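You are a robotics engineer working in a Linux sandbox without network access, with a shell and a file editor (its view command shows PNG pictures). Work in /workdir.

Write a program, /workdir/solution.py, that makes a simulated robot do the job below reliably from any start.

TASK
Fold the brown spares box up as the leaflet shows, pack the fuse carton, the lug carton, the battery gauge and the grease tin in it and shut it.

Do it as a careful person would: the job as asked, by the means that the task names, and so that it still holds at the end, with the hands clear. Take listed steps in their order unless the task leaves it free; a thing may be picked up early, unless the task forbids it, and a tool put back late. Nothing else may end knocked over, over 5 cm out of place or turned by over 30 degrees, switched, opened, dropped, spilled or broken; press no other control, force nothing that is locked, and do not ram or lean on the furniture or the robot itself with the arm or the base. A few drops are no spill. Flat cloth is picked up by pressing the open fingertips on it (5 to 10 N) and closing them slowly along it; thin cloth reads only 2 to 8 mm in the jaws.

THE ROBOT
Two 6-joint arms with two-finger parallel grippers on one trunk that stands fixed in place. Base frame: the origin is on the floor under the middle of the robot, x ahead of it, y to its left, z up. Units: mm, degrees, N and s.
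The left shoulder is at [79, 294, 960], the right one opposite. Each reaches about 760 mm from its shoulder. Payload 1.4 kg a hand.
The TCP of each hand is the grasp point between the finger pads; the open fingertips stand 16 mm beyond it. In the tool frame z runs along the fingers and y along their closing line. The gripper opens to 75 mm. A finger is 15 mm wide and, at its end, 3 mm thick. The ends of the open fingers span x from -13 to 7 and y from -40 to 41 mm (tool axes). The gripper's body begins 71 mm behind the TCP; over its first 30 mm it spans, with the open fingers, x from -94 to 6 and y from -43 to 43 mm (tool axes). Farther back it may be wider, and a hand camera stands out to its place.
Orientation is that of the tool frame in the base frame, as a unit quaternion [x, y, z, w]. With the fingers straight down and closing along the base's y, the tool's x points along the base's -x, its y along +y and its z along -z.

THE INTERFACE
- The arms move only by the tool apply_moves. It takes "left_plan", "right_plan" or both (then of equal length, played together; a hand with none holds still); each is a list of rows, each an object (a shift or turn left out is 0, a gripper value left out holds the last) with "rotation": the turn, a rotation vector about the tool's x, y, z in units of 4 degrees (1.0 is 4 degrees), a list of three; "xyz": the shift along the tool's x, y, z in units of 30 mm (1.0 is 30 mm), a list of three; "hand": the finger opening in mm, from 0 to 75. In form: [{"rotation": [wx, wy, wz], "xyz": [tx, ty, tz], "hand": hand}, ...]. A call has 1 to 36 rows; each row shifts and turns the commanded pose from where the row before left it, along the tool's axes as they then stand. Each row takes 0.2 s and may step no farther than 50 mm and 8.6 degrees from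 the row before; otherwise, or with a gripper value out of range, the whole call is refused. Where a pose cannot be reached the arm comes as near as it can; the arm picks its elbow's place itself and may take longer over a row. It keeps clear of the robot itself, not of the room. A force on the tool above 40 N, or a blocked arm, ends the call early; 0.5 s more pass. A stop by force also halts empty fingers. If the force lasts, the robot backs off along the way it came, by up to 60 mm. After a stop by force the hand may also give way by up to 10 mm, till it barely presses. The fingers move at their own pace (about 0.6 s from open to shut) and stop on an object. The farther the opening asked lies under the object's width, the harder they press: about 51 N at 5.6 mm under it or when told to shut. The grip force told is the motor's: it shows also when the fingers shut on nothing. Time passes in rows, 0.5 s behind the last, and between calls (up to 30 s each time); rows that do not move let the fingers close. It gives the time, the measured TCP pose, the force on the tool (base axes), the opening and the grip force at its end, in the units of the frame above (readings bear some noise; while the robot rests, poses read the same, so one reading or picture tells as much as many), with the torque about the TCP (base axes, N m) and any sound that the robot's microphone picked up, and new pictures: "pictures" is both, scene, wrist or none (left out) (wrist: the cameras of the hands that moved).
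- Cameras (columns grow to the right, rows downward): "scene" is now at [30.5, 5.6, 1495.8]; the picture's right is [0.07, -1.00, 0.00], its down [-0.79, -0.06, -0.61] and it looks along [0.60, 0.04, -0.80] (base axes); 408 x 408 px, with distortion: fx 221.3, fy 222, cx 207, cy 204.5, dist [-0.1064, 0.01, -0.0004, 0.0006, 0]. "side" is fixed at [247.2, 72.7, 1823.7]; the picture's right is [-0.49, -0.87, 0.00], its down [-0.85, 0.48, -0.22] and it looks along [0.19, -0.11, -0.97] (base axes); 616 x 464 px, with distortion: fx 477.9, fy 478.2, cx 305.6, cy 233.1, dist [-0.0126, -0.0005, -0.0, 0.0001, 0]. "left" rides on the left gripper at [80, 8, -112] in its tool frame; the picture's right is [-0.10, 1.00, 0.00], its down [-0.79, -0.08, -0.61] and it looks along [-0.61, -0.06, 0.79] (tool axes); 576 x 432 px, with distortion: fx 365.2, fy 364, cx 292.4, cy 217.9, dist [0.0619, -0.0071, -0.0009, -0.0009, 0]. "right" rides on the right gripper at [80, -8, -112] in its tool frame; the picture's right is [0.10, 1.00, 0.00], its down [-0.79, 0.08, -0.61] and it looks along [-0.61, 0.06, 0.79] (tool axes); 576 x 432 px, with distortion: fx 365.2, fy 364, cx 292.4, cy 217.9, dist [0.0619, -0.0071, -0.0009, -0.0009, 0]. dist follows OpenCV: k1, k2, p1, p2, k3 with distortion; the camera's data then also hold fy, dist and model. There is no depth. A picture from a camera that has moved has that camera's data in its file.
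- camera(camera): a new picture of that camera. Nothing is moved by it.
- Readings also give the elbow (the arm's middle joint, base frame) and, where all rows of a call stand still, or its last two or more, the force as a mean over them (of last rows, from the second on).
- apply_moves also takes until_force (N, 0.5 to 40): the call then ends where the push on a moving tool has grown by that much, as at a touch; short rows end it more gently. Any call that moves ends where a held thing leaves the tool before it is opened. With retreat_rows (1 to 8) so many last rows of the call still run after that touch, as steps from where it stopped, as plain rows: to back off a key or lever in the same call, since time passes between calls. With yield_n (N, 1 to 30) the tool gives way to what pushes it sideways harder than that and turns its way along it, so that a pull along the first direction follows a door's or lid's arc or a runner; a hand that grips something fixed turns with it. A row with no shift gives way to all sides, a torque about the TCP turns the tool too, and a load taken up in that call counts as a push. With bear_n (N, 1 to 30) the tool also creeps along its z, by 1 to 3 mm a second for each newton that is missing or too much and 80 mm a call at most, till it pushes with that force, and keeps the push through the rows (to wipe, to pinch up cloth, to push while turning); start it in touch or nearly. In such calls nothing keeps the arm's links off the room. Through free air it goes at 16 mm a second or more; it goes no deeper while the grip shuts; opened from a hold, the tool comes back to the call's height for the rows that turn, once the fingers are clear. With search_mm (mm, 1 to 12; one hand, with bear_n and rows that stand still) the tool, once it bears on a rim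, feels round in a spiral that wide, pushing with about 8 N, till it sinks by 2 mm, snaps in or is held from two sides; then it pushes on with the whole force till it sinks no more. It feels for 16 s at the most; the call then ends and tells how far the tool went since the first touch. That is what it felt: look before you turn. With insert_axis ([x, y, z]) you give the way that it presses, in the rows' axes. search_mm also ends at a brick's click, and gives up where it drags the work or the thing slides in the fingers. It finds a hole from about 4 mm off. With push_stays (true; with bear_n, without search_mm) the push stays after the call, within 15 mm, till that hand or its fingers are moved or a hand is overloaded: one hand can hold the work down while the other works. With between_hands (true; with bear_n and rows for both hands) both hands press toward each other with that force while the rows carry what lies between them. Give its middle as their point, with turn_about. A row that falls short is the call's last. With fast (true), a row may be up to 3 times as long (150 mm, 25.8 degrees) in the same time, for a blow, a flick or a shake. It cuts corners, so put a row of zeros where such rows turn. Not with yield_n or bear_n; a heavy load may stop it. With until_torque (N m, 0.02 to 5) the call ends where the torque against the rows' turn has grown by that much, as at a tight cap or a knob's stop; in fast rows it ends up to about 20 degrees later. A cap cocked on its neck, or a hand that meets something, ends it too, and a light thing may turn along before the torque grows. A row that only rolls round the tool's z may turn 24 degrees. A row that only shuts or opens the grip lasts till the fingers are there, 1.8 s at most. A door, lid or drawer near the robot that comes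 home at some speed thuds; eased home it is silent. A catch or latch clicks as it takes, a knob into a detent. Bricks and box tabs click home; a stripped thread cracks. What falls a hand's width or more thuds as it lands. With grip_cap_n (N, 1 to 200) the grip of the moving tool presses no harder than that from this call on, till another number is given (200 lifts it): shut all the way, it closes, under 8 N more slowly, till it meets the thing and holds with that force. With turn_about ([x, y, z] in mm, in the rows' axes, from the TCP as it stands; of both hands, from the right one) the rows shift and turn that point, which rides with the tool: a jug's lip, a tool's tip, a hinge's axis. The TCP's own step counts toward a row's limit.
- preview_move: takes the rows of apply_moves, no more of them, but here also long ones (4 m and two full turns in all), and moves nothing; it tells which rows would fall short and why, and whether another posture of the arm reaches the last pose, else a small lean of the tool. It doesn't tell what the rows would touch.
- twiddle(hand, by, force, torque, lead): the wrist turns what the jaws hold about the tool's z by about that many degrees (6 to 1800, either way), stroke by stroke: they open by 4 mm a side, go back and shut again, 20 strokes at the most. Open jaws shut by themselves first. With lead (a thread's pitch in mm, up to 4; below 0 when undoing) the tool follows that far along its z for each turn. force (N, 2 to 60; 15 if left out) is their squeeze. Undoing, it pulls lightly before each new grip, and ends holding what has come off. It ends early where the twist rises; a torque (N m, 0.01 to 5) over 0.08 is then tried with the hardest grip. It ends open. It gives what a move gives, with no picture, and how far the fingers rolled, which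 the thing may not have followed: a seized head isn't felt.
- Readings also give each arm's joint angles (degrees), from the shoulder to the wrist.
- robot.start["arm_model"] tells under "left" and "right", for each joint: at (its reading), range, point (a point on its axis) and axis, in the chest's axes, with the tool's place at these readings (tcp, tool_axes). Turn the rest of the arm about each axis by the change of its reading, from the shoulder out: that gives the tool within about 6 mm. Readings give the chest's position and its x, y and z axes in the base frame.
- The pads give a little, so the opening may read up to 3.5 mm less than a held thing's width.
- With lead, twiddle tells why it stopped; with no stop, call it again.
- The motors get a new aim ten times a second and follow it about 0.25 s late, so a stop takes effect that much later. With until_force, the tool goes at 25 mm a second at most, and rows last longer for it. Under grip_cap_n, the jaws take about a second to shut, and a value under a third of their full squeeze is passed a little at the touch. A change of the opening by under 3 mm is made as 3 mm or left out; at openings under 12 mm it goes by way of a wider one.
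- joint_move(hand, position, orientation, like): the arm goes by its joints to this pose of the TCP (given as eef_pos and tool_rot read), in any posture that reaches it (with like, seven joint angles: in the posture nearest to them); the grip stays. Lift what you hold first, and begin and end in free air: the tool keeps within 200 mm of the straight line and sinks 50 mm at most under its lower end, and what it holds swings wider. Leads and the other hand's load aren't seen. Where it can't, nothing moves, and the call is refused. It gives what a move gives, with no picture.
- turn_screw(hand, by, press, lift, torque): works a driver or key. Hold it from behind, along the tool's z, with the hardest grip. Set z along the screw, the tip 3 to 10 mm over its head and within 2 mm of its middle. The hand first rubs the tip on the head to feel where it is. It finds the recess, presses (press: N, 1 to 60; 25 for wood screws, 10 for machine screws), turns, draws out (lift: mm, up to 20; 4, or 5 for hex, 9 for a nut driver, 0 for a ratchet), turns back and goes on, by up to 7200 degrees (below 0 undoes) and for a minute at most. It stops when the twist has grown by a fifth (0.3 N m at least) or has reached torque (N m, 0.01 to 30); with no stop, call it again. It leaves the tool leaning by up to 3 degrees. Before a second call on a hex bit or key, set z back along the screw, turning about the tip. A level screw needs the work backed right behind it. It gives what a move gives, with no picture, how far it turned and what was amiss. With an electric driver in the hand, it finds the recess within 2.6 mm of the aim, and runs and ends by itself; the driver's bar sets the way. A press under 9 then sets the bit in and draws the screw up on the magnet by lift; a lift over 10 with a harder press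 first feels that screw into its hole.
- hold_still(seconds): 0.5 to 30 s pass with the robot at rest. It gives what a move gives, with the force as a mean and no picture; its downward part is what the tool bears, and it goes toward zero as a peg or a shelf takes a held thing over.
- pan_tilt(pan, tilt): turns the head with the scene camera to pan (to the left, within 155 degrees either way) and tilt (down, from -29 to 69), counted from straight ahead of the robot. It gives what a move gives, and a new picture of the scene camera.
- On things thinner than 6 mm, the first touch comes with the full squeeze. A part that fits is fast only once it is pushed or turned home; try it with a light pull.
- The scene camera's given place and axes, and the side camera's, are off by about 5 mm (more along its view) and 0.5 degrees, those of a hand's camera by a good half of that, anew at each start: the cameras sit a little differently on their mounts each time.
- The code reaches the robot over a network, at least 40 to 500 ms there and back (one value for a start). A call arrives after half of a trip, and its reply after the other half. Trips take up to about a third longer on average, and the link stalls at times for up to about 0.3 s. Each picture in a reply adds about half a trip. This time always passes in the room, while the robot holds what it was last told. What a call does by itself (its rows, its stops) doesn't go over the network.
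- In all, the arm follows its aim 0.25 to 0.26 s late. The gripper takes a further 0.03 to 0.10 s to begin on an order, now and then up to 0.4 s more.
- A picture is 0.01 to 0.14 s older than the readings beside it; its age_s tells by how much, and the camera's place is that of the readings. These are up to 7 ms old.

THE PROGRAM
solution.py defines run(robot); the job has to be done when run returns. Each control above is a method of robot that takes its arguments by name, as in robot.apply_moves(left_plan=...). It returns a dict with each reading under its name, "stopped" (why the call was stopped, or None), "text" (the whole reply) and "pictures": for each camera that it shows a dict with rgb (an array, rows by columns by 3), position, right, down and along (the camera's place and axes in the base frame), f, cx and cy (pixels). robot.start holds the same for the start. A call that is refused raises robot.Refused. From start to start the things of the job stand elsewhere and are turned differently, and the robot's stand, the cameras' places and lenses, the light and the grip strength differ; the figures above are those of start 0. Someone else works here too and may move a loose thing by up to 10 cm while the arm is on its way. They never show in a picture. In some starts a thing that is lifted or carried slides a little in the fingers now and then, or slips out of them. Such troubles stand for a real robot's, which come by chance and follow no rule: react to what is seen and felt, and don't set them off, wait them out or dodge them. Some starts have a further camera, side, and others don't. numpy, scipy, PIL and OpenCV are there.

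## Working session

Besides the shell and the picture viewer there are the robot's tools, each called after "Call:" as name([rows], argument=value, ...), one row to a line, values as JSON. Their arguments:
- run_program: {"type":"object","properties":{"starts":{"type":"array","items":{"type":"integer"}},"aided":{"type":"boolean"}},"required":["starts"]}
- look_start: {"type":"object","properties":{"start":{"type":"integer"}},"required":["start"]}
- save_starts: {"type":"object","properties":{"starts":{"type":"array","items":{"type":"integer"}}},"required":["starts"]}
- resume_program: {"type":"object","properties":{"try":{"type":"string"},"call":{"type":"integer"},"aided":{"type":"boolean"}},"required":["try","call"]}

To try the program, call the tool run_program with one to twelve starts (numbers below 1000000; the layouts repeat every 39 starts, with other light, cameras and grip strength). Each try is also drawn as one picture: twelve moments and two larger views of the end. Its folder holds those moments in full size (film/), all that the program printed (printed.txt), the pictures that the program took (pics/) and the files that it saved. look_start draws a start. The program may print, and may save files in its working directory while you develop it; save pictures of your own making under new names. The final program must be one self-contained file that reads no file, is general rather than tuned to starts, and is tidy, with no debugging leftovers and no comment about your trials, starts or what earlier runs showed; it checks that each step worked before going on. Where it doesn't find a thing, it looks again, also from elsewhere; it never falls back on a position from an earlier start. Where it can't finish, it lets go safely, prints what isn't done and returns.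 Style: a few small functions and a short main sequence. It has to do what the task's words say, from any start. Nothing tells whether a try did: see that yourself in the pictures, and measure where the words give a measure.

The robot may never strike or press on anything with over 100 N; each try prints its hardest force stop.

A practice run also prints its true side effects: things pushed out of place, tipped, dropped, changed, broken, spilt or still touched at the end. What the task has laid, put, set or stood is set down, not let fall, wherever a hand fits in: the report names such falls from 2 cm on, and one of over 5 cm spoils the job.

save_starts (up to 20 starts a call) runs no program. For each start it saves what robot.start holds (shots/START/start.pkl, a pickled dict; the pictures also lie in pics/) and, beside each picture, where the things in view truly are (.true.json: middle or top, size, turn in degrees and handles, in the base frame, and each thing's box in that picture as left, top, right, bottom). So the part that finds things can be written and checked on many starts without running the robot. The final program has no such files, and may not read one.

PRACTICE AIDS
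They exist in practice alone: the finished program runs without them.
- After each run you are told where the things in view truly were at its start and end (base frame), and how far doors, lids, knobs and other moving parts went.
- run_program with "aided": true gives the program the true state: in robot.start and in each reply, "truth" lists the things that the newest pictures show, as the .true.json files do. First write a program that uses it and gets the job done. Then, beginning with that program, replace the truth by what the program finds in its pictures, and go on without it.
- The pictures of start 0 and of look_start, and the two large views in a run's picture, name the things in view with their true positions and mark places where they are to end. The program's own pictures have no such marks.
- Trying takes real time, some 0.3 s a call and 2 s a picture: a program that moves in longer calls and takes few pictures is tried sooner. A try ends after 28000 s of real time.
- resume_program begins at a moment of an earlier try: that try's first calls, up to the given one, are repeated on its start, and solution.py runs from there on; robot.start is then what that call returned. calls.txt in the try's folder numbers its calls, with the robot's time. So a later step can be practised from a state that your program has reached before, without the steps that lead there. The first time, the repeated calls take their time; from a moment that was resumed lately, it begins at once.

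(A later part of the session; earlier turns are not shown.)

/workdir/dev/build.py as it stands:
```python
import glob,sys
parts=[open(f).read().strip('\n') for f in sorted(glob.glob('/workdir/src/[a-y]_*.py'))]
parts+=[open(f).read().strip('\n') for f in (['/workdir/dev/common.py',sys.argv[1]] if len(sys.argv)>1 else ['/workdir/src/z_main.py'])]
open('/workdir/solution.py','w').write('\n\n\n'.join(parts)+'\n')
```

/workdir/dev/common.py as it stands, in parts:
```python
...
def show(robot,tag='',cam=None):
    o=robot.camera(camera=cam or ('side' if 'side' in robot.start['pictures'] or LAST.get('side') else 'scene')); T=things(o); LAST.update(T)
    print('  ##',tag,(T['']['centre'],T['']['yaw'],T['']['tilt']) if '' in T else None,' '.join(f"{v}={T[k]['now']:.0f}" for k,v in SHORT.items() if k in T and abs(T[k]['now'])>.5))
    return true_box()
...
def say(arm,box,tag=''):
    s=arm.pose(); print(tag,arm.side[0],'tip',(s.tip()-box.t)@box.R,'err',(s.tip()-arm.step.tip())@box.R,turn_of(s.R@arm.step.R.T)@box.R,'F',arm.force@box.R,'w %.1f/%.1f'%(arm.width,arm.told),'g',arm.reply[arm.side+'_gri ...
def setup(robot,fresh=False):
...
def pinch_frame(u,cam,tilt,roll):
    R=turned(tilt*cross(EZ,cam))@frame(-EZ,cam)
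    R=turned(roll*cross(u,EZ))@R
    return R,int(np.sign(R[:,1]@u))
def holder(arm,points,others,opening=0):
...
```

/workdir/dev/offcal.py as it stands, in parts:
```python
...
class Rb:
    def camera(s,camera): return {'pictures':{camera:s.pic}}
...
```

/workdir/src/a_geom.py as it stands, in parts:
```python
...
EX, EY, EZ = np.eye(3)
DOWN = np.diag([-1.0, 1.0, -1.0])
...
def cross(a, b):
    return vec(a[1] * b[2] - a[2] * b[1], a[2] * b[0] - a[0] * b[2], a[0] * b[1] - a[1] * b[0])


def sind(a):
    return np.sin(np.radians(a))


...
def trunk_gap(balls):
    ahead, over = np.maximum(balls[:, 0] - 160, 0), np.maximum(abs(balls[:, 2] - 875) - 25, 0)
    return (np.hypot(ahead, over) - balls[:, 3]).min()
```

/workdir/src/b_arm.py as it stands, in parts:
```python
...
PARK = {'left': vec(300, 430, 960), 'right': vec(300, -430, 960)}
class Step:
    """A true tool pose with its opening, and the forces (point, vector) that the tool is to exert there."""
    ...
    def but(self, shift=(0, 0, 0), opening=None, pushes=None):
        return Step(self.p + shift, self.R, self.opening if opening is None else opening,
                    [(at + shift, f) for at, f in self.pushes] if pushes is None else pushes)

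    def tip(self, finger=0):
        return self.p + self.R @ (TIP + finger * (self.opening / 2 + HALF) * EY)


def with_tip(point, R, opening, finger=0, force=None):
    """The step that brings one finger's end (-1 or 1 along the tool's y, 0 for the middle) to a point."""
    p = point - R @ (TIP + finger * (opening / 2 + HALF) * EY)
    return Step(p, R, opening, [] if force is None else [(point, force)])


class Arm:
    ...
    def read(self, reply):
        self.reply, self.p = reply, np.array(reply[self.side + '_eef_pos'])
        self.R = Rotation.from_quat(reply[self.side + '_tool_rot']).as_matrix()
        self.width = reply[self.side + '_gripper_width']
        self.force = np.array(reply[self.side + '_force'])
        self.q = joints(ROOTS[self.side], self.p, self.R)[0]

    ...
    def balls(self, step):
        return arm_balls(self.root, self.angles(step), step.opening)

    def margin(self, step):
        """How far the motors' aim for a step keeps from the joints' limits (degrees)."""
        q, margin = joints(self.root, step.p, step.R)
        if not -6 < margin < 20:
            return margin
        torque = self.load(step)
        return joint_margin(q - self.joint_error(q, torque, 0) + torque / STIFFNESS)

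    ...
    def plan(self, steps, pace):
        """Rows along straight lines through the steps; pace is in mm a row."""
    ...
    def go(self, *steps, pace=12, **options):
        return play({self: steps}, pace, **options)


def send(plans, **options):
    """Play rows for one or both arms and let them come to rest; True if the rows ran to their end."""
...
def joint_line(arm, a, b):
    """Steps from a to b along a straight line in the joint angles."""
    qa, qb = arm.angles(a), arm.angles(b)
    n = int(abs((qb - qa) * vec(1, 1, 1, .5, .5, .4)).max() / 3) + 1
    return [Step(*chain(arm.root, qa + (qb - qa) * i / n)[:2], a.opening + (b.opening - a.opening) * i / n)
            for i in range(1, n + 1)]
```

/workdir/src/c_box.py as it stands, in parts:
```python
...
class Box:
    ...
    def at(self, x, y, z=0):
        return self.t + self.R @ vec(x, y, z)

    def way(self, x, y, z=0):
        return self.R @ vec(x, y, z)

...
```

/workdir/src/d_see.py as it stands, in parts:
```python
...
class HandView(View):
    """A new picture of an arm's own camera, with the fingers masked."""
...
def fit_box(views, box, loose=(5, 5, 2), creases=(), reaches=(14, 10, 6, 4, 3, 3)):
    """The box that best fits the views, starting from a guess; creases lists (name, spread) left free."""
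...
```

Call:
run_program(starts=[1], aided=true)

```text
start 1: the program ran to its end; ended at 99 s after 73 calls; force stops 0; side effects: spares is still touched; picture: runs/018_start1/film.png
truly, at the start (base frame, mm): brown spares box middle [319.0, 90.0, 741.0], turned 176.0 degrees; fuse carton middle [310.0, 347.0, 749.0], turned -131.0 degrees; brown spares box inside top [319.0, 88.0, 743.0], turned 176.0 degrees; lug carton middle [359.0, 444.0, 750.0], turned -39.0 degrees; battery gauge middle [385.0, -407.0, 750.0], turned -174.0 degrees; grease tin middle [508.0, -290.0, 749.0], turned -113.0 degrees; brown spares box lid middle [305.0, -106.0, 741.0], turned to 0.0 degrees (shut 90.0, open 0.0); brown spares box lid flap middle [298.0, -196.0, 741.0], turned to 0.0 degrees (shut 90.0, open 0.0); brown spares box left lid wing middle [414.0, -117.0, 741.0], turned to 0.0 degrees (shut 90.0, open 0.0); brown spares box back wall middle [311.0, -10.0, 741.0], turned to -0.0 degrees (shut 90.0, open 0.0); brown spares box right lid wing middle [194.0, -101.0, 741.0], turned to 0.0 degrees (shut 90.0, open 0.0); brown spares box front wall middle [326.0, 191.0, 741.0], turned to -0.0 degrees (shut 90.0, open 0.0); brown spares box wall top middle [328.0, 218.0, 741.0], turned to -0.0 degrees (shut 90.0, open 0.0); brown spares box right front ear middle [206.0, 201.0, 741.0], turned to -0.0 degrees (shut 90.0, open 0.0); brown spares box inner wall middle [330.0, 245.0, 741.0], turned to 0.0 degrees (shut 90.0, open 0.0); brown spares box left back ear middle [432.0, -18.0, 741.0], turned to 0.0 degrees (shut 90.0, open 0.0)
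truly, at the end (base frame, mm): brown spares box middle [281.0, 86.0, 741.0], turned -180.0 degrees; fuse carton middle [310.0, 347.0, 749.0], turned -131.0 degrees; brown spares box inside top [281.0, 85.0, 743.0], turned -180.0 degrees; lug carton middle [359.0, 444.0, 750.0], turned -39.0 degrees; battery gauge middle [385.0, -407.0, 750.0], turned -174.0 degrees; grease tin middle [508.0, -290.0, 749.0], turned -113.0 degrees; brown spares box left front ear middle [401.0, 189.0, 742.0], turned to 0.1 degrees (shut 90.0, open 0.0); brown spares box front wall middle [280.0, 187.0, 742.0], turned to 0.0 degrees (shut 90.0, open 0.0); brown spares box left side middle [401.0, 87.0, 741.0], turned to 0.0 degrees (shut 90.0, open 0.0); brown spares box wall top middle [280.0, 214.0, 742.0], turned to 0.0 degrees (shut 90.0, open 0.0); brown spares box inner wall middle [280.0, 241.0, 742.0], turned to 0.0 degrees (shut 90.0, open 0.0); brown spares box back wall middle [281.0, -14.0, 741.0], turned to 0.0 degrees (shut 90.0, open 0.0); brown spares box right side middle [160.0, 86.0, 742.0], turned to 0.2 degrees (shut 90.0, open 0.0); brown spares box left back ear middle [402.0, -13.0, 742.0], turned to 0.1 degrees (shut 90.0, open 0.0); brown spares box right front ear middle [160.0, 188.0, 742.0], turned to 0.3 degrees (shut 90.0, open 0.0); brown spares box right back ear middle [161.0, -14.0, 742.0], turned to 0.1 degrees (shut 90.0, open 0.0)
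truly, parts that move: brown spares box lid turns from 90 (shut) to 0 (open) degrees: 0 at the start, 0 to 0 on the way, 0 at the end; brown spares box lid flap turns from 90 (shut) to 0 (open) degrees: 0 at the start, 0 to 0 on the way, 0 at the end; brown spares box left lid wing turns from 90 (shut) to 0 (open) degrees: 0 at the start, 0 to 0 on the way, 0 at the end; brown spares box back wall turns from 90 (shut) to 0 (open) degrees: -0 at the start, -0 to -0 on the way, 0 at the end; brown spares box right lid wing turns from 90 (shut) to 0 (open) degrees: 0 at the start, 0 to 0 on the way, 0 at the end; brown spares box front wall turns from 90 (shut) to 0 (open) degrees: -0 at the start, -0 to 0.1 on the way, 0 at the end; brown spares box wall top turns from 90 (shut) to 0 (open) degrees: -0 at the start, -0 to -0 on the way, 0 at the end; brown spares box right front ear turns from 90 (shut) to 0 (open) degrees: -0 at the start, -0 to 0.3 on the way, 0.3 at the end
```

```bash
/workdir/dev/p 200
```

```text
  ## start ([319.0, 90.0, 741.0], 176.0, 0) 
hold 43.52707684340258 (np.float64(40.30490237538207), 0, 15, 300, 1, np.float64(38.52707684340258))
hold r tip [ 21.7 -23.1   5.2] err [ 1.7 -3.1  2.2] [-0.7 -0.1  0. ] F [ 0.2  0.2 16.8] w 0.0/0.0 g 40.8 
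==== 8 5 0 17.802623878658522
  ##  ([319.0, 90.0, 741.0], 176.0, 0) 
push l tip [-107.2  -46.8    5.2] err [ 0.2 -1.8 -0.2] [-0.2 -0.1 -0.1] F [-3.  -2.   4.9] w 75.0/75.0 g 0.0 
phi 8 l tip [-106.   -46.7   10. ] err [ 0.9 -1.7 -2.3] [-0.3 -0.4 -0.2] F [-5.6 -0.9 -3.5] w 75.0/75.0 g 0.1 
  ## 8 ([319.0, 90.0, 741.0], 176.0, 0) ls=7
phi 16 l tip [-66.  -50.2  18. ] err [39.5 -5.2 -1. ] [-1.9 -7.9 -1.1] F [-1.7  0.4 -0.6] w 75.0/75.0 g 0.1 
  ## 16 ([319.0, 90.0, 741.0], 176.0, 0) 
  ## off ([319.0, 90.0, 741.0], 176.0, 0) 
==== 0 5 0 17.189313570880586
  ##  ([319.0, 90.0, 741.0], 176.0, 0) 
push l tip [-106.6  -46.9    2.8] err [ 0.4 -1.9  2.8] [-0.3 -0.1 -0.1] F [-8.4 -0.5  6.7] w 75.0/75.0 g 0.0 
phi 8 l tip [-82.3 -44.7   4.8] err [24.3  0.3 -2.1] [-0.1 -5.  -1.4] F [-1.4  0.2  0.3] w 75.0/75.0 g 0.0 
  ## 8 ([319.0, 90.0, 741.0], 176.0, 0) 
  ## off ([319.0, 90.0, 741.0], 176.0, 0) 
==== -6 5 0 16.589938276258323
  ##  ([319.0, 90.0, 741.0], 176.0, 0) 
push l tip [-111.9  -46.5    7.7] err [-4.7 -1.5 11.7] [ 0.   0.7 -0.1] F [-5.1 -1.2 12.2] w 74.5/75.0 g 0.1 
phi 8 l tip [-82.  -44.9   2.8] err [24.8  0.1  0. ] [-0.  -5.2 -1.4] F [-1.8  0.1 -0.6] w 75.0/75.0 g 0.1 
  ## 8 ([319.0, 90.0, 741.0], 176.0, 0) 
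  ## off ([319.0, 90.0, 741.0], 176.0, 0) 
==== 8 10 0 18.05647788088669
  ##  ([319.0, 90.0, 741.0], 176.0, 0) 
push l tip [-100.7  -47.8    6.4] err [ 6.7 -2.8  0.9] [-0.3 -1.3 -0.2] F [-8.3 -1.6  7.7] w 75.0/75.0 g 0.2 
phi 8 l tip [-96.7 -48.3   8.7] err [10.2 -3.3 -3.6] [-0.5 -2.2 -0.5] F [-9.7 -1.2 -1.7] w 75.0/75.0 g 0.1 
  ## 8 ([309.0, 89.0, 741.0], 177.0, 0) ls=3
  ## off ([307.0, 89.0, 741.0], 177.0, 0) ls=1
==== 0 10 0 17.078196870358767
  ##  ([307.0, 89.0, 741.0], 177.0, 0) ls=1
push l tip [-106.5  -46.3    1.4] err [0. 0. 0.] [0. 0. 0.] F [-1.9  1.5  1. ] w 75.0/75.0 g 0.1 stops so far: 1 | stopped in row 6 (left hand): the arm was blocked (hand on something outside); the co
phi 8 l tip [-83.7 -49.5   3.6] err [22.9 -4.5 -3.3] [-0.8 -4.7 -1. ] F [-9.2 -1.5  2.4] w 75.0/75.0 g 0.4 stops so far: 1
  ## 8 ([285.0, 87.0, 741.0], 180.0, 0) 
  ## off ([282.0, 86.0, 741.0], -180.0, 0) 
==== 16 10 0 17.149559286947962
  ##  ([282.0, 86.0, 741.0], -180.0, 0) 
push l tip [-63.6 -52.4  18.4] err [0. 0. 0.] [0. 0. 0.] F [-9.7 -1.5  5.6] w 74.5/75.0 g 0.1 left hand out of reach, approached as far as the arm can: row 3 (row 3: the arm would meet the other arm; 
phi 8 l tip [-64.1 -52.2  18.5] err [0. 0. 0.] [0. 0. 0.] F [-8.9 -2.4  6.7] w 74.5/75.0 g 0.1 left hand out of reach, approached as far as the arm can: row 1 (row 1: the arm would meet the other arm;
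  ## 8 ([281.0, 86.0, 741.0], -180.0, 0) 
  ## off ([281.0, 86.0, 741.0], -180.0, 0) 
```

```bash
cd /workdir/dev
cat > t2.py <<'E'
def trial(robot):
    arms,box=setup(robot); L,Rr=arms
    for name,H,U,W,d,grip,fi,fo,r0,tops,pace in (
        (('back ear',-1),(-116,73.3),(0,1),54,8,7,11,3,-5,[5,15,25],8),
        (('back ear',-1),(-116,73.3),(0,1),54,8,7,11,3,-5,[5,15,25,35,45,55],8),
        (('front ear',-1),(-116,-73.3),(0,-1),60,6,7,11,3,-5,[5,15,25,35,45],8)):
        def st(roll,w,c,tilt,lift=0,fi=0,fo=0):
            u=box.way(*U); I=box.at(*H,3+3*abs(sind(tilt)))-d*u
            R,g=pinch_frame(u,c*cross(EZ,u),tilt,roll); s=with_tip(I+lift*EZ,R,w,-g); s.pushes=[(s.tip(-g),-fi*EZ),(s.tip(g),-fo*EZ)]; return s
        best=max((min(20,*(arm.margin(st(r,62,c,t)) for r in (-5,20,tops[-1])),*(trunk_gap(arm.balls(st(r,62,c,t)))-15 for r in (-5,tops[-1])))-abs(t)*.3,i,c,t) for i,arm in enumerate(arms) for c in (1,-1) for t in range(-30,46,5))
        a=arms[best[1]]; S=lambda roll,w,**k: st(roll,w,*best[2:],**k); w0=W+d-1.5
        print('====',name,grip,best)
        if best[0]<-5: continue
        a.go(*joint_line(a,a.step,S(r0,75,lift=70)),pace=30,grip_cap_n=200); box=show(robot); box=fit_box([HandView(a)],box)
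        a.go(S(r0,w0+7,lift=8)); a.go(S(r0,w0+7),S(r0,w0+7,fi=fi/2,fo=fo),pace=5); say(a,box,'down')
        rows=a.plan([S(r0,w0,fi=fi,fo=fo)],3)+[dict(xyz=[0,0,0])]*3
        for x in rows: x['hand']=0.0
        send({a:rows},grip_cap_n=grip); say(a,box,'shut'); robot.camera(camera=a.side)
        for top in tops:
            rows=a.plan([S(top,w0-6*(top/45)**2,fi=fi)],pace)
            for x in rows: x['hand']=0.0
            send({a:rows},grip_cap_n=grip); say(a,box,'roll %d'%top); b=show(robot,top,a.side)
            if a.width<35: break
        a.go(a.step.but(pushes=[]),pace=8); a.told=0.0; a.step.opening=75; a.go(a.step.but(3*EZ),grip_cap_n=200); show(robot,'open',a.side)
        a.go(a.step.but(80*EZ,pushes=[]),pace=8); box=show(robot,'off')
        a.go(*joint_line(a,a.step,Step(PARK[a.side],DOWN,75)),pace=30); robot.hold_still(seconds=15); box=show(robot,'later')
E
python3 build.py t2.py
```

```text
(no output)
```

Call:
run_program(starts=[1], aided=true)

```text
start 1: the program ran to its end; ended at 159 s after 75 calls; force stops 0; side effects: none; picture: runs/019_start1/film.png
truly, at the start (base frame, mm): brown spares box middle [319.0, 90.0, 741.0], turned 176.0 degrees; fuse carton middle [310.0, 347.0, 749.0], turned -131.0 degrees; brown spares box inside top [319.0, 88.0, 743.0], turned 176.0 degrees; lug carton middle [359.0, 444.0, 750.0], turned -39.0 degrees; battery gauge middle [385.0, -407.0, 750.0], turned -174.0 degrees; grease tin middle [508.0, -290.0, 749.0], turned -113.0 degrees; brown spares box lid middle [305.0, -106.0, 741.0], turned to 0.0 degrees (shut 90.0, open 0.0); brown spares box lid flap middle [298.0, -196.0, 741.0], turned to 0.0 degrees (shut 90.0, open 0.0); brown spares box left lid wing middle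 [414.0, -117.0, 741.0], turned to 0.0 degrees (shut 90.0, open 0.0); brown spares box back wall middle [311.0, -10.0, 741.0], turned to -0.0 degrees (shut 90.0, open 0.0); brown spares box right lid wing middle [194.0, -101.0, 741.0], turned to 0.0 degrees (shut 90.0, open 0.0); brown spares box front wall middle [326.0, 191.0, 741.0], turned to -0.0 degrees (shut 90.0, open 0.0); brown spares box wall top middle [328.0, 218.0, 741.0], turned to -0.0 degrees (shut 90.0, open 0.0); brown spares box right front ear middle [206.0, 201.0, 741.0], turned to -0.0 degrees (shut 90.0, open 0.0); brown spares box inner wall middle [330.0, 245.0, 741.0], turned to 0.0 degrees (shut 90.0, open 0.0); brown spares box left back ear middle [432.0, -18.0, 741.0], turned to 0.0 degrees (shut 90.0, open 0.0)
truly, at the end (base frame, mm): brown spares box middle [319.0, 97.0, 742.0], turned 177.0 degrees; fuse carton middle [310.0, 347.0, 749.0], turned -131.0 degrees; brown spares box inside top [319.0, 95.0, 743.0], turned 177.0 degrees; lug carton middle [359.0, 444.0, 750.0], turned -39.0 degrees; battery gauge middle [385.0, -407.0, 750.0], turned -174.0 degrees; grease tin middle [508.0, -290.0, 749.0], turned -113.0 degrees; brown spares box inner wall middle [328.0, 252.0, 742.0], turned to -0.0 degrees (shut 90.0, open 0.0); brown spares box wall top middle [326.0, 225.0, 742.0], turned to 0.0 degrees (shut 90.0, open 0.0); brown spares box front wall middle [325.0, 198.0, 742.0], turned to 0.1 degrees (shut 90.0, open 0.0); brown spares box right front ear middle [204.0, 206.0, 742.0], turned to 0.0 degrees (shut 90.0, open 0.0); brown spares box lid flap middle [305.0, -190.0, 742.0], turned to 0.0 degrees (shut 90.0, open 0.0); brown spares box left front ear middle [445.0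, 191.0, 752.0], turned to 20.2 degrees (shut 90.0, open 0.0); brown spares box lid middle [309.0, -99.0, 742.0], turned to 0.1 degrees (shut 90.0, open 0.0); brown spares box right side middle [199.0, 103.0, 742.0], turned to -0.0 degrees (shut 90.0, open 0.0); brown spares box left lid wing middle [419.0, -108.0, 742.0], turned to 0.0 degrees (shut 90.0, open 0.0); brown spares box right lid wing middle [199.0, -96.0, 742.0], turned to 0.0 degrees (shut 90.0, open 0.0)
truly, parts that move: brown spares box lid turns from 90 (shut) to 0 (open) degrees: 0 at the start, -0.1 to 0.1 on the way, 0.1 at the end; brown spares box lid flap turns from 90 (shut) to 0 (open) degrees: 0 at the start, 0 to 0 on the way, 0 at the end; brown spares box left lid wing turns from 90 (shut) to 0 (open) degrees: 0 at the start, 0 to 0 on the way, 0 at the end; brown spares box back wall turns from 90 (shut) to 0 (open) degrees: -0 at the start, -0.1 to 0.1 on the way, -0.1 at the end; brown spares box right lid wing turns from 90 (shut) to 0 (open) degrees: 0 at the start, 0 to 0 on the way, 0 at the end; brown spares box front wall turns from 90 (shut) to 0 (open) degrees: -0 at the start, -0 to 0.1 on the way, 0.1 at the end; brown spares box wall top turns from 90 (shut) to 0 (open) degrees: -0 at the start, -0 to -0 on the way, 0 at the end; brown spares box right front ear turns from 90 (shut) to 0 (open) degrees: -0 at the start, -0 to -0 on the way, 0 at the end
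```

```bash
/workdir/dev/p 200
```

```text
  ## start ([319.0, 90.0, 741.0], 176.0, 0) 
==== ('back ear', -1) 7 (17.0, 0, -1, 10)
  ##  ([319.0, 90.0, 741.0], 176.0, 0) 
down l tip [-114.3  100.3    2.3] err [ 1.7 -0.1  1.8] [ 0.8 -0.9  0.1] F [ 1.6 -2.5 11.1] w 67.8/67.5 g 0.1 
shut l tip [-114.7  103.2    1.7] err [1.3 6.3 1. ] [ 2.3 -0.8  0.4] F [-1.7  1.  16.7] w 54.2/62.8 g 7.6 
roll 5 l tip [-114.7  101.9    5.3] err [ 1.3  5.  -1. ] [ 1.  -0.2  0.3] F [-2.7  3.5  9.7] w 54.1/62.8 g 5.8 
  ## 5 ([319.0, 89.0, 742.0], 176.0, 0) lbe=9
roll 15 l tip [-115.1  100.5   10. ] err [ 0.9  4.8 -1.6] [ 0.8 -0.3  0.3] F [-3.2  2.3  9.8] w 53.7/62.8 g 3.9 
  ## 15 ([319.0, 89.0, 741.0], 176.0, 0) lbe=19
roll 25 l tip [-115.6   98.6   15.1] err [ 0.4  5.3 -1.5] [0.9 0.1 0.2] F [-1.9  3.   7.7] w 51.2/59.6 g 7.6 
  ## 25 ([319.0, 90.0, 742.0], 176.0, 0) lbe=29
  ## open ([319.0, 92.0, 741.0], 176.0, 0) lbe=7
  ## off ([319.0, 92.0, 741.0], 176.0, 0) lbe=7
  ## later ([319.0, 92.0, 741.0], 176.0, 0) 
==== ('back ear', -1) 7 (17.0, 0, -1, 10)
  ##  ([319.0, 92.0, 741.0], 176.0, 0) lbe=7
down l tip [-114.9   98.9    2.4] err [ 1.1 -1.5  2. ] [ 0.8 -0.8  0.5] F [ 0.3 -2.1 11.4] w 67.8/67.5 g 0.0 
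shut l tip [-116.2  102.9    2.1] err [-0.2  6.   1.3] [ 2.5 -0.8  0.6] F [-1.3  2.5 17.5] w 54.2/62.8 g 7.5 
roll 5 l tip [-116.2  101.3    5.3] err [-0.2  4.4 -1. ] [1.1 0.  0.6] F [-3.3  2.8 10. ] w 53.9/62.8 g 5.6 
  ## 5 ([319.0, 91.0, 742.0], 176.0, 0) lbe=17
roll 15 l tip [-116.4  100.3   10.9] err [-0.4  4.6 -0.8] [1.1 0.2 0. ] F [-2.9  3.2  9. ] w 50.7/62.8 g 5.8 
  ## 15 ([319.0, 92.0, 742.0], 176.0, 0) lbe=27
roll 25 l tip [-116.3   98.2   15.1] err [-0.3  4.9 -1.4] [ 1.1  0.4 -0.2] F [-2.   2.7  7.4] w 50.7/59.6 g 5.9 
  ## 25 ([319.0, 92.0, 741.0], 176.0, 0) lbe=37
roll 35 l tip [-116.9   94.9   19.6] err [-0.9  5.1 -1.1] [ 0.7  0.7 -0.3] F [-2.8  4.   7.3] w 50.7/59.6 g 5.0 
  ## 35 ([319.0, 92.0, 742.0], 176.0, 0) lbe=47
roll 45 l tip [-117.2   90.5   23.3] err [-1.2  4.8 -0.5] [ 0.5  1.  -0.2] F [-1.   2.5 10.8] w 50.5/56.5 g 4.5 
  ## 45 ([319.0, 93.0, 742.0], 176.0, 0) lbe=57
roll 55 l tip [-117.6   86.4   25.8] err [-1.6  5.4 -0. ] [ 0.3  1.3 -0.5] F [-1.2  4.3 11.3] w 50.7/53.0 g 6.2 
  ## 55 ([319.0, 93.0, 742.0], 176.0, 0) lbe=67
  ## open ([319.0, 95.0, 741.0], 176.0, 0) lbe=32
  ## off ([319.0, 95.0, 741.0], 176.0, 0) lbe=32
  ## later ([319.0, 95.0, 741.0], 176.0, 0) 
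==== ('front ear', -1) 7 (15.5, 0, 1, 15)
  ##  ([319.0, 95.0, 741.0], 176.0, 0) lbe=32
down l tip [-112.7 -106.7    3. ] err [ 3.3 -2.3  2.4] [-1.6 -0.5 -0.3] F [-1.2  1.4 12.2] w 71.4/71.5 g 0.0 
shut l tip [-113.2 -109.     2.8] err [ 2.8 -8.1  1.9] [-2.6 -0.3 -0.2] F [ 0.9 -0.3 18.3] w 55.6/66.8 g 5.9 
roll 5 l tip [-112.1 -107.4    6.9] err [ 3.9 -6.5  0.2] [-1.5 -0.8  0. ] F [ 1.5 -1.7 11.3] w 55.4/66.8 g 5.1 
  ## 5 ([320.0, 97.0, 742.0], 177.0, 0) lfe=9 lbe=32
roll 15 l tip [-112.2 -105.7   12.2] err [ 3.8 -6.2 -0.2] [-1.  -1.2  0.1] F [ 0.9 -0.8 11.5] w 55.4/66.8 g 5.0 
  ## 15 ([320.0, 97.0, 742.0], 177.0, 0) lfe=18 lbe=32
roll 25 l tip [-111.7 -102.9   17. ] err [ 4.3 -5.9 -0.6] [-1.1 -1.   0.3] F [ 2.8 -1.7 11.3] w 55.3/63.6 g 4.9 
  ## 25 ([320.0, 97.0, 742.0], 177.0, 0) lfe=28 lbe=32
roll 35 l tip [-111.8  -99.6   21.3] err [ 4.2 -6.2 -0.8] [-0.7 -1.1  0.3] F [ 2.7 -2.4 11.6] w 55.3/63.6 g 4.0 
  ## 35 ([320.0, 97.0, 742.0], 177.0, 0) lfe=38 lbe=32
roll 45 l tip [-111.3  -94.7   24.8] err [ 4.7 -5.7 -0.7] [-0.9 -1.2  0.4] F [ 2.2 -2.1 10.6] w 55.3/60.5 g 4.3 
  ## 45 ([320.0, 97.0, 742.0], 177.0, 0) lfe=48 lbe=32
  ## open ([319.0, 97.0, 742.0], 177.0, 0) lfe=20 lbe=32
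  ## off ([319.0, 97.0, 742.0], 177.0, 0) lfe=20 lbe=32
  ## later ([319.0, 97.0, 742.0], 177.0, 0) lfe=20
```

```bash
cd /workdir/dev
python3 - <<'E'
s=open('t2.py').read()
a=s.index("        (('back ear'"); b=s.index("        def st(")
s=s[:a]+"""        (('side',-1),(-96.5,-10),(-1,0),48,14,7,11,3,-5,[5,10,15,20,25,35,45],8),
        (('side',-1),(-96.5,-10),(-1,0),48,14,11,13,2,-5,[5,10,15,20,25,35,45],8),
        (('side',-1),(-96.5,-10),(-1,0),48,14,15,14,2,-5,[5,10,15,20,25,35,45],8),
        (('side',-1),(-96.5,-10),(-1,0),48,14,11,13,2,-5,[45],30),
        (('side',-1),(-96.5,-10),(-1,0),48,14,11,13,2,-5,[15,25,35,45],8)):
"""+s[b:]
s=s.replace("robot.hold_still(seconds=15); ","").replace("        a.go(*joint_line(a,a.step,Step(PARK[a.side],DOWN,75)),pace=30); box=show(robot,'later')\n","")
open('t2.py','w').write(s)
E
python3 build.py t2.py
```

```text
(no output)
```

Call:
run_program(starts=[1], aided=true)

```text
start 1: the program ran to its end; ended at 140 s after 102 calls; force stops 0; side effects: none; picture: runs/020_start1/film.png
truly, at the start (base frame, mm): brown spares box middle [319.0, 90.0, 741.0], turned 176.0 degrees; fuse carton middle [310.0, 347.0, 749.0], turned -131.0 degrees; brown spares box inside top [319.0, 88.0, 743.0], turned 176.0 degrees; lug carton middle [359.0, 444.0, 750.0], turned -39.0 degrees; battery gauge middle [385.0, -407.0, 750.0], turned -174.0 degrees; grease tin middle [508.0, -290.0, 749.0], turned -113.0 degrees; brown spares box lid middle [305.0, -106.0, 741.0], turned to 0.0 degrees (shut 90.0, open 0.0); brown spares box lid flap middle [298.0, -196.0, 741.0], turned to 0.0 degrees (shut 90.0, open 0.0); brown spares box left lid wing middle [414.0, -117.0, 741.0], turned to 0.0 degrees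 (shut 90.0, open 0.0); brown spares box back wall middle [311.0, -10.0, 741.0], turned to -0.0 degrees (shut 90.0, open 0.0); brown spares box right lid wing middle [194.0, -101.0, 741.0], turned to 0.0 degrees (shut 90.0, open 0.0); brown spares box front wall middle [326.0, 191.0, 741.0], turned to -0.0 degrees (shut 90.0, open 0.0); brown spares box wall top middle [328.0, 218.0, 741.0], turned to -0.0 degrees (shut 90.0, open 0.0); brown spares box right front ear middle [206.0, 201.0, 741.0], turned to -0.0 degrees (shut 90.0, open 0.0); brown spares box inner wall middle [330.0, 245.0, 741.0], turned to 0.0 degrees (shut 90.0, open 0.0); brown spares box left back ear middle [432.0, -18.0, 741.0], turned to 0.0 degrees (shut 90.0, open 0.0)
truly, at the end (base frame, mm): brown spares box middle [284.0, 83.0, 741.0], turned 179.0 degrees; fuse carton middle [310.0, 347.0, 749.0], turned -131.0 degrees; brown spares box inside top [284.0, 81.0, 743.0], turned 179.0 degrees; lug carton middle [359.0, 444.0, 750.0], turned -39.0 degrees; battery gauge middle [385.0, -407.0, 750.0], turned -174.0 degrees; grease tin middle [508.0, -290.0, 749.0], turned -113.0 degrees; brown spares box left side middle [390.0, 81.0, 764.0], turned to 68.3 degrees (shut 90.0, open 0.0); brown spares box left front ear middle [392.0, 183.0, 764.0], turned to 0.0 degrees (shut 90.0, open 0.0); brown spares box left back ear middle [388.0, -20.0, 764.0], turned to 0.0 degrees (shut 90.0, open 0.0); brown spares box front wall middle [287.0, 184.0, 742.0], turned to 0.1 degrees (shut 90.0, open 0.0); brown spares box back wall middle [282.0, -18.0, 741.0], turned to 0.0 degrees (shut 90.0, open 0.0); brown spares box wall top middle [287.0, 211.0, 742.0], turned to -0.0 degrees (shut 90.0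, open 0.0); brown spares box inner wall middle [288.0, 238.0, 742.0], turned to 0.0 degrees (shut 90.0, open 0.0); brown spares box left lid wing middle [390.0, -119.0, 742.0], turned to 0.2 degrees (shut 90.0, open 0.0); brown spares box right side middle [164.0, 85.0, 742.0], turned to 0.1 degrees (shut 90.0, open 0.0); brown spares box lid middle [280.0, -113.0, 742.0], turned to 0.0 degrees (shut 90.0, open 0.0)
truly, parts that move: brown spares box lid turns from 90 (shut) to 0 (open) degrees: 0 at the start, -0.1 to 0 on the way, 0 at the end; brown spares box lid flap turns from 90 (shut) to 0 (open) degrees: 0 at the start, 0 to 0 on the way, 0 at the end; brown spares box left lid wing turns from 90 (shut) to 0 (open) degrees: 0 at the start, 0 to 0.2 on the way, 0.2 at the end; brown spares box back wall turns from 90 (shut) to 0 (open) degrees: -0 at the start, -0 to 0.1 on the way, 0 at the end; brown spares box right lid wing turns from 90 (shut) to 0 (open) degrees: 0 at the start, 0 to 0 on the way, 0 at the end; brown spares box front wall turns from 90 (shut) to 0 (open) degrees: -0 at the start, -0 to 0.3 on the way, 0.1 at the end; brown spares box wall top turns from 90 (shut) to 0 (open) degrees: -0 at the start, -0.1 to -0 on the way, -0 at the end; brown spares box right front ear turns from 90 (shut) to 0 (open) degrees: -0 at the start, -0 to -0 on the way, -0 at the end
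```

```bash
/workdir/dev/p 200
```

```text
  ## start ([319.0, 90.0, 741.0], 176.0, 0) 
==== ('side', -1) 7 (20.0, 0, 1, 0)
  ##  ([319.0, 90.0, 741.0], 176.0, 0) 
down l tip [-118.3   -9.3    2. ] err [-0.6  0.7  2.1] [-0.1  0.1  0.1] F [ 2.3 -0.3 13.9] w 67.7/67.5 g 0.0 
shut l tip [-122.2   -7.1    1.5] err [-8.1  2.9  1.3] [ 0.3  1.9 -0.4] F [-2.5  0.3 14.8] w 43.5/62.8 g 7.8 
roll 5 l tip [-121.9   -7.4    5.2] err [-7.8  2.6 -0.6] [ 0.6  1.4 -0.4] F [-2.2 -0.2  8.7] w 43.4/62.8 g 7.0 
  ## 5 ([320.0, 90.0, 741.0], 176.0, 0) ls=10
roll 10 l tip [-121.1   -7.5    7.7] err [-7.5  2.5 -0.8] [ 0.7  1.6 -0.3] F [-2.8  0.5  9.5] w 43.4/62.8 g 6.3 
  ## 10 ([320.0, 90.0, 741.0], 176.0, 0) ls=15
roll 15 l tip [-120.8   -7.7   10. ] err [-7.9  2.3 -1.1] [ 0.7  1.5 -0.4] F [-3.3  0.3  7. ] w 43.4/62.8 g 6.6 
  ## 15 ([320.0, 90.0, 741.0], 176.0, 0) ls=19
roll 20 l tip [-120.    -7.6   11.9] err [-8.2  2.4 -1.7] [ 0.7  1.2 -0.3] F [-4.2  1.2  7.3] w 43.4/59.7 g 6.6 
  ## 20 ([320.0, 90.0, 741.0], 176.0, 0) ls=24
roll 25 l tip [-109.3   -8.9    8.2] err [ 1.1  1.1 -7.8] [ 0.7 -0.2  0.1] F [-3.7  0.6  4.9] w 20.7/59.7 g 0.1 
  ## 25 ([320.0, 90.0, 741.0], 176.0, 0) ls=6
  ## open ([308.0, 88.0, 742.0], 177.0, 0) ls=6
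  ## off ([308.0, 88.0, 742.0], 177.0, 0) ls=6
==== ('side', -1) 11 (20.0, 0, 1, 0)
  ##  ([308.0, 88.0, 742.0], 177.0, 0) ls=6
down l tip [-116.   -10.9    2.5] err [ 1.6 -0.9  2.6] [-0.2 -0.3  0.2] F [ 2.7 -1.  12.5] w 67.7/67.5 g 0.1 
shut l tip [-121.9  -10.3    1.5] err [-7.8 -0.3  1.3] [-0.2  1.8  0. ] F [-1.9  0.1 18.2] w 46.6/62.8 g 14.2 
roll 5 l tip [-122.   -10.5    5.4] err [-7.9 -0.5 -0.3] [ 0.3  1.8 -0.1] F [-3.4 -0.2  8.3] w 45.6/62.8 g 7.8 
  ## 5 ([311.0, 88.0, 741.0], 177.0, 0) ls=16
roll 10 l tip [-121.9  -10.6    7.8] err [-8.2 -0.6 -0.7] [ 0.3  1.7 -0.1] F [-3.3  0.4 10.4] w 45.2/62.8 g 7.0 
  ## 10 ([311.0, 88.0, 741.0], 177.0, 0) ls=21
roll 15 l tip [-121.4  -10.5   10.6] err [-8.5 -0.5 -0.5] [0.1 1.7 0.1] F [-4.2  0.3  9.5] w 43.0/62.8 g 9.4 
  ## 15 ([310.0, 88.0, 741.0], 177.0, 0) ls=26
roll 20 l tip [-120.7  -10.9   13. ] err [-8.9 -0.9 -0.7] [ 0.3  1.8 -0. ] F [-5.3  0.1  8.3] w 43.0/59.7 g 9.3 
  ## 20 ([310.0, 88.0, 741.0], 177.0, 0) ls=31
roll 25 l tip [-118.7  -10.9   15.2] err [-8.2 -0.9 -0.8] [0.2 1.6 0.1] F [-5.2 -0.3  7.8] w 42.8/59.7 g 8.5 
  ## 25 ([309.0, 88.0, 741.0], 177.0, 0) ls=36
roll 35 l tip [-111.4  -10.2   19.6] err [-4.4 -0.2 -0.6] [0.5 0.5 0.2] F [-4.6  0.3  9.6] w 40.6/59.7 g 11.4 
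  ## 35 ([303.0, 88.0, 741.0], 177.0, 0) ls=45
roll 45 l tip [-107.2  -10.1   24.1] err [-4.4 -0.1  0.8] [0.4 1.  0.4] F [-3.  -0.4 13.2] w 40.3/56.5 g 9.9 
  ## 45 ([302.0, 87.0, 741.0], 177.0, 0) ls=55
  ## open ([301.0, 87.0, 741.0], 177.0, 0) ls=24
  ## off ([301.0, 87.0, 741.0], 177.0, 0) ls=24
==== ('side', -1) 15 (20.0, 0, 1, 0)
  ##  ([301.0, 87.0, 741.0], 177.0, 0) ls=24
down l tip [-116.3   -9.5    2.8] err [1.3 0.5 2.8] [ 0.1 -0.2  0.2] F [ 1.   0.5 14.6] w 67.7/67.5 g 0.0 
shut l tip [-120.5   -8.8    1.8] err [-6.4  1.2  1.5] [0.  1.7 0.1] F [-0.5 -3.1 18.8] w 41.8/62.8 g 10.3 
roll 5 l tip [-120.4   -8.8    5.3] err [-6.3  1.2 -0.5] [0.2 1.5 0.1] F [-2.3 -0.5 13.1] w 41.0/62.8 g 11.8 
  ## 5 ([304.0, 87.0, 741.0], 177.0, 0) ls=35
roll 10 l tip [-119.8   -9.1    7.5] err [-6.2  0.9 -1. ] [0.2 1.3 0.2] F [-3.5 -0.2 11.6] w 40.6/62.8 g 12.0 
  ## 10 ([304.0, 87.0, 741.0], 177.0, 0) ls=40
roll 15 l tip [-119.6   -9.     9.6] err [-6.7  1.  -1.5] [0.4 1.3 0.1] F [-3.9  0.4 11.5] w 40.5/62.8 g 10.4 
  ## 15 ([304.0, 87.0, 741.0], 177.0, 0) ls=46
roll 20 l tip [-118.8   -9.    11.8] err [-7.   1.  -1.9] [0.5 1.4 0. ] F [-6.2  0.8  9.5] w 40.3/59.7 g 9.1 
  ## 20 ([304.0, 87.0, 741.0], 177.0, 0) ls=51
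roll 25 l tip [-116.8   -9.1   14.9] err [-6.4  0.9 -1.1] [0.8 1.3 0.3] F [-3.8 -0.1  9. ] w 37.7/59.7 g 10.3 
  ## 25 ([303.0, 87.0, 741.0], 177.0, 0) ls=57
roll 35 l tip [-110.    -9.    20.6] err [-3.   1.   0.4] [0.8 0.8 0.2] F [-3.5 -0.3 11.4] w 32.8/59.7 g 9.1 
  ## 35 ([299.0, 87.0, 741.0], 177.0, 0) ls=71
  ## open ([290.0, 86.0, 741.0], 178.0, 0) ls=34
  ## off ([290.0, 86.0, 741.0], 178.0, 0) ls=34
==== ('side', -1) 11 (20.0, 0, 1, 0)
  ##  ([290.0, 86.0, 741.0], 178.0, 0) ls=34
down l tip [-115.9  -10.5    2.5] err [ 1.7 -0.5  2.6] [ 0.1 -0.1  0.2] F [ 1.5  1.3 12.5] w 67.5/67.5 g 0.0 
shut l tip [-116.7   -9.7    1.8] err [-2.6  0.3  1.6] [-0.   0.9 -0.2] F [-0.7 -1.  17.5] w 36.0/62.8 g 3.0 
roll 45 l tip [-93.8  -8.9   7.9] err [  9.    1.1 -15.5] [ 0.7 -3.1 -0.9] F [-2.7  0.7 10.9] w 2.9/56.0 g 13.8 
  ## 45 ([287.0, 86.0, 741.0], 178.0, 0) ls=128
  ## open ([285.0, 85.0, 741.0], 178.0, 0) ls=68
  ## off ([285.0, 85.0, 741.0], 178.0, 0) ls=68
==== ('side', -1) 11 (20.0, 0, 1, 0)
  ##  ([285.0, 85.0, 741.0], 178.0, 0) ls=68
down l tip [-116.6  -10.1    2.5] err [ 1.  -0.1  2.6] [-0.2  0.   0.1] F [ 2.2  0.3 13.1] w 66.6/67.5 g 0.1 
shut l tip [-118.4   -8.8    2. ] err [-4.3  1.2  1.7] [ 0.   1.2 -0.1] F [-4.6  1.2 18.4] w 38.2/62.8 g 0.0 
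roll 15 l tip [-103.1   -9.1    4. ] err [ 9.8  0.9 -7.1] [ 0.1 -1.9  0. ] F [-0.9  1.4 10. ] w 2.9/62.8 g 14.1 
  ## 15 ([291.0, 84.0, 741.0], 179.0, 0) ls=100
  ## open ([284.0, 83.0, 741.0], 179.0, 0) ls=68
  ## off ([284.0, 83.0, 741.0], 179.0, 0) ls=68
```

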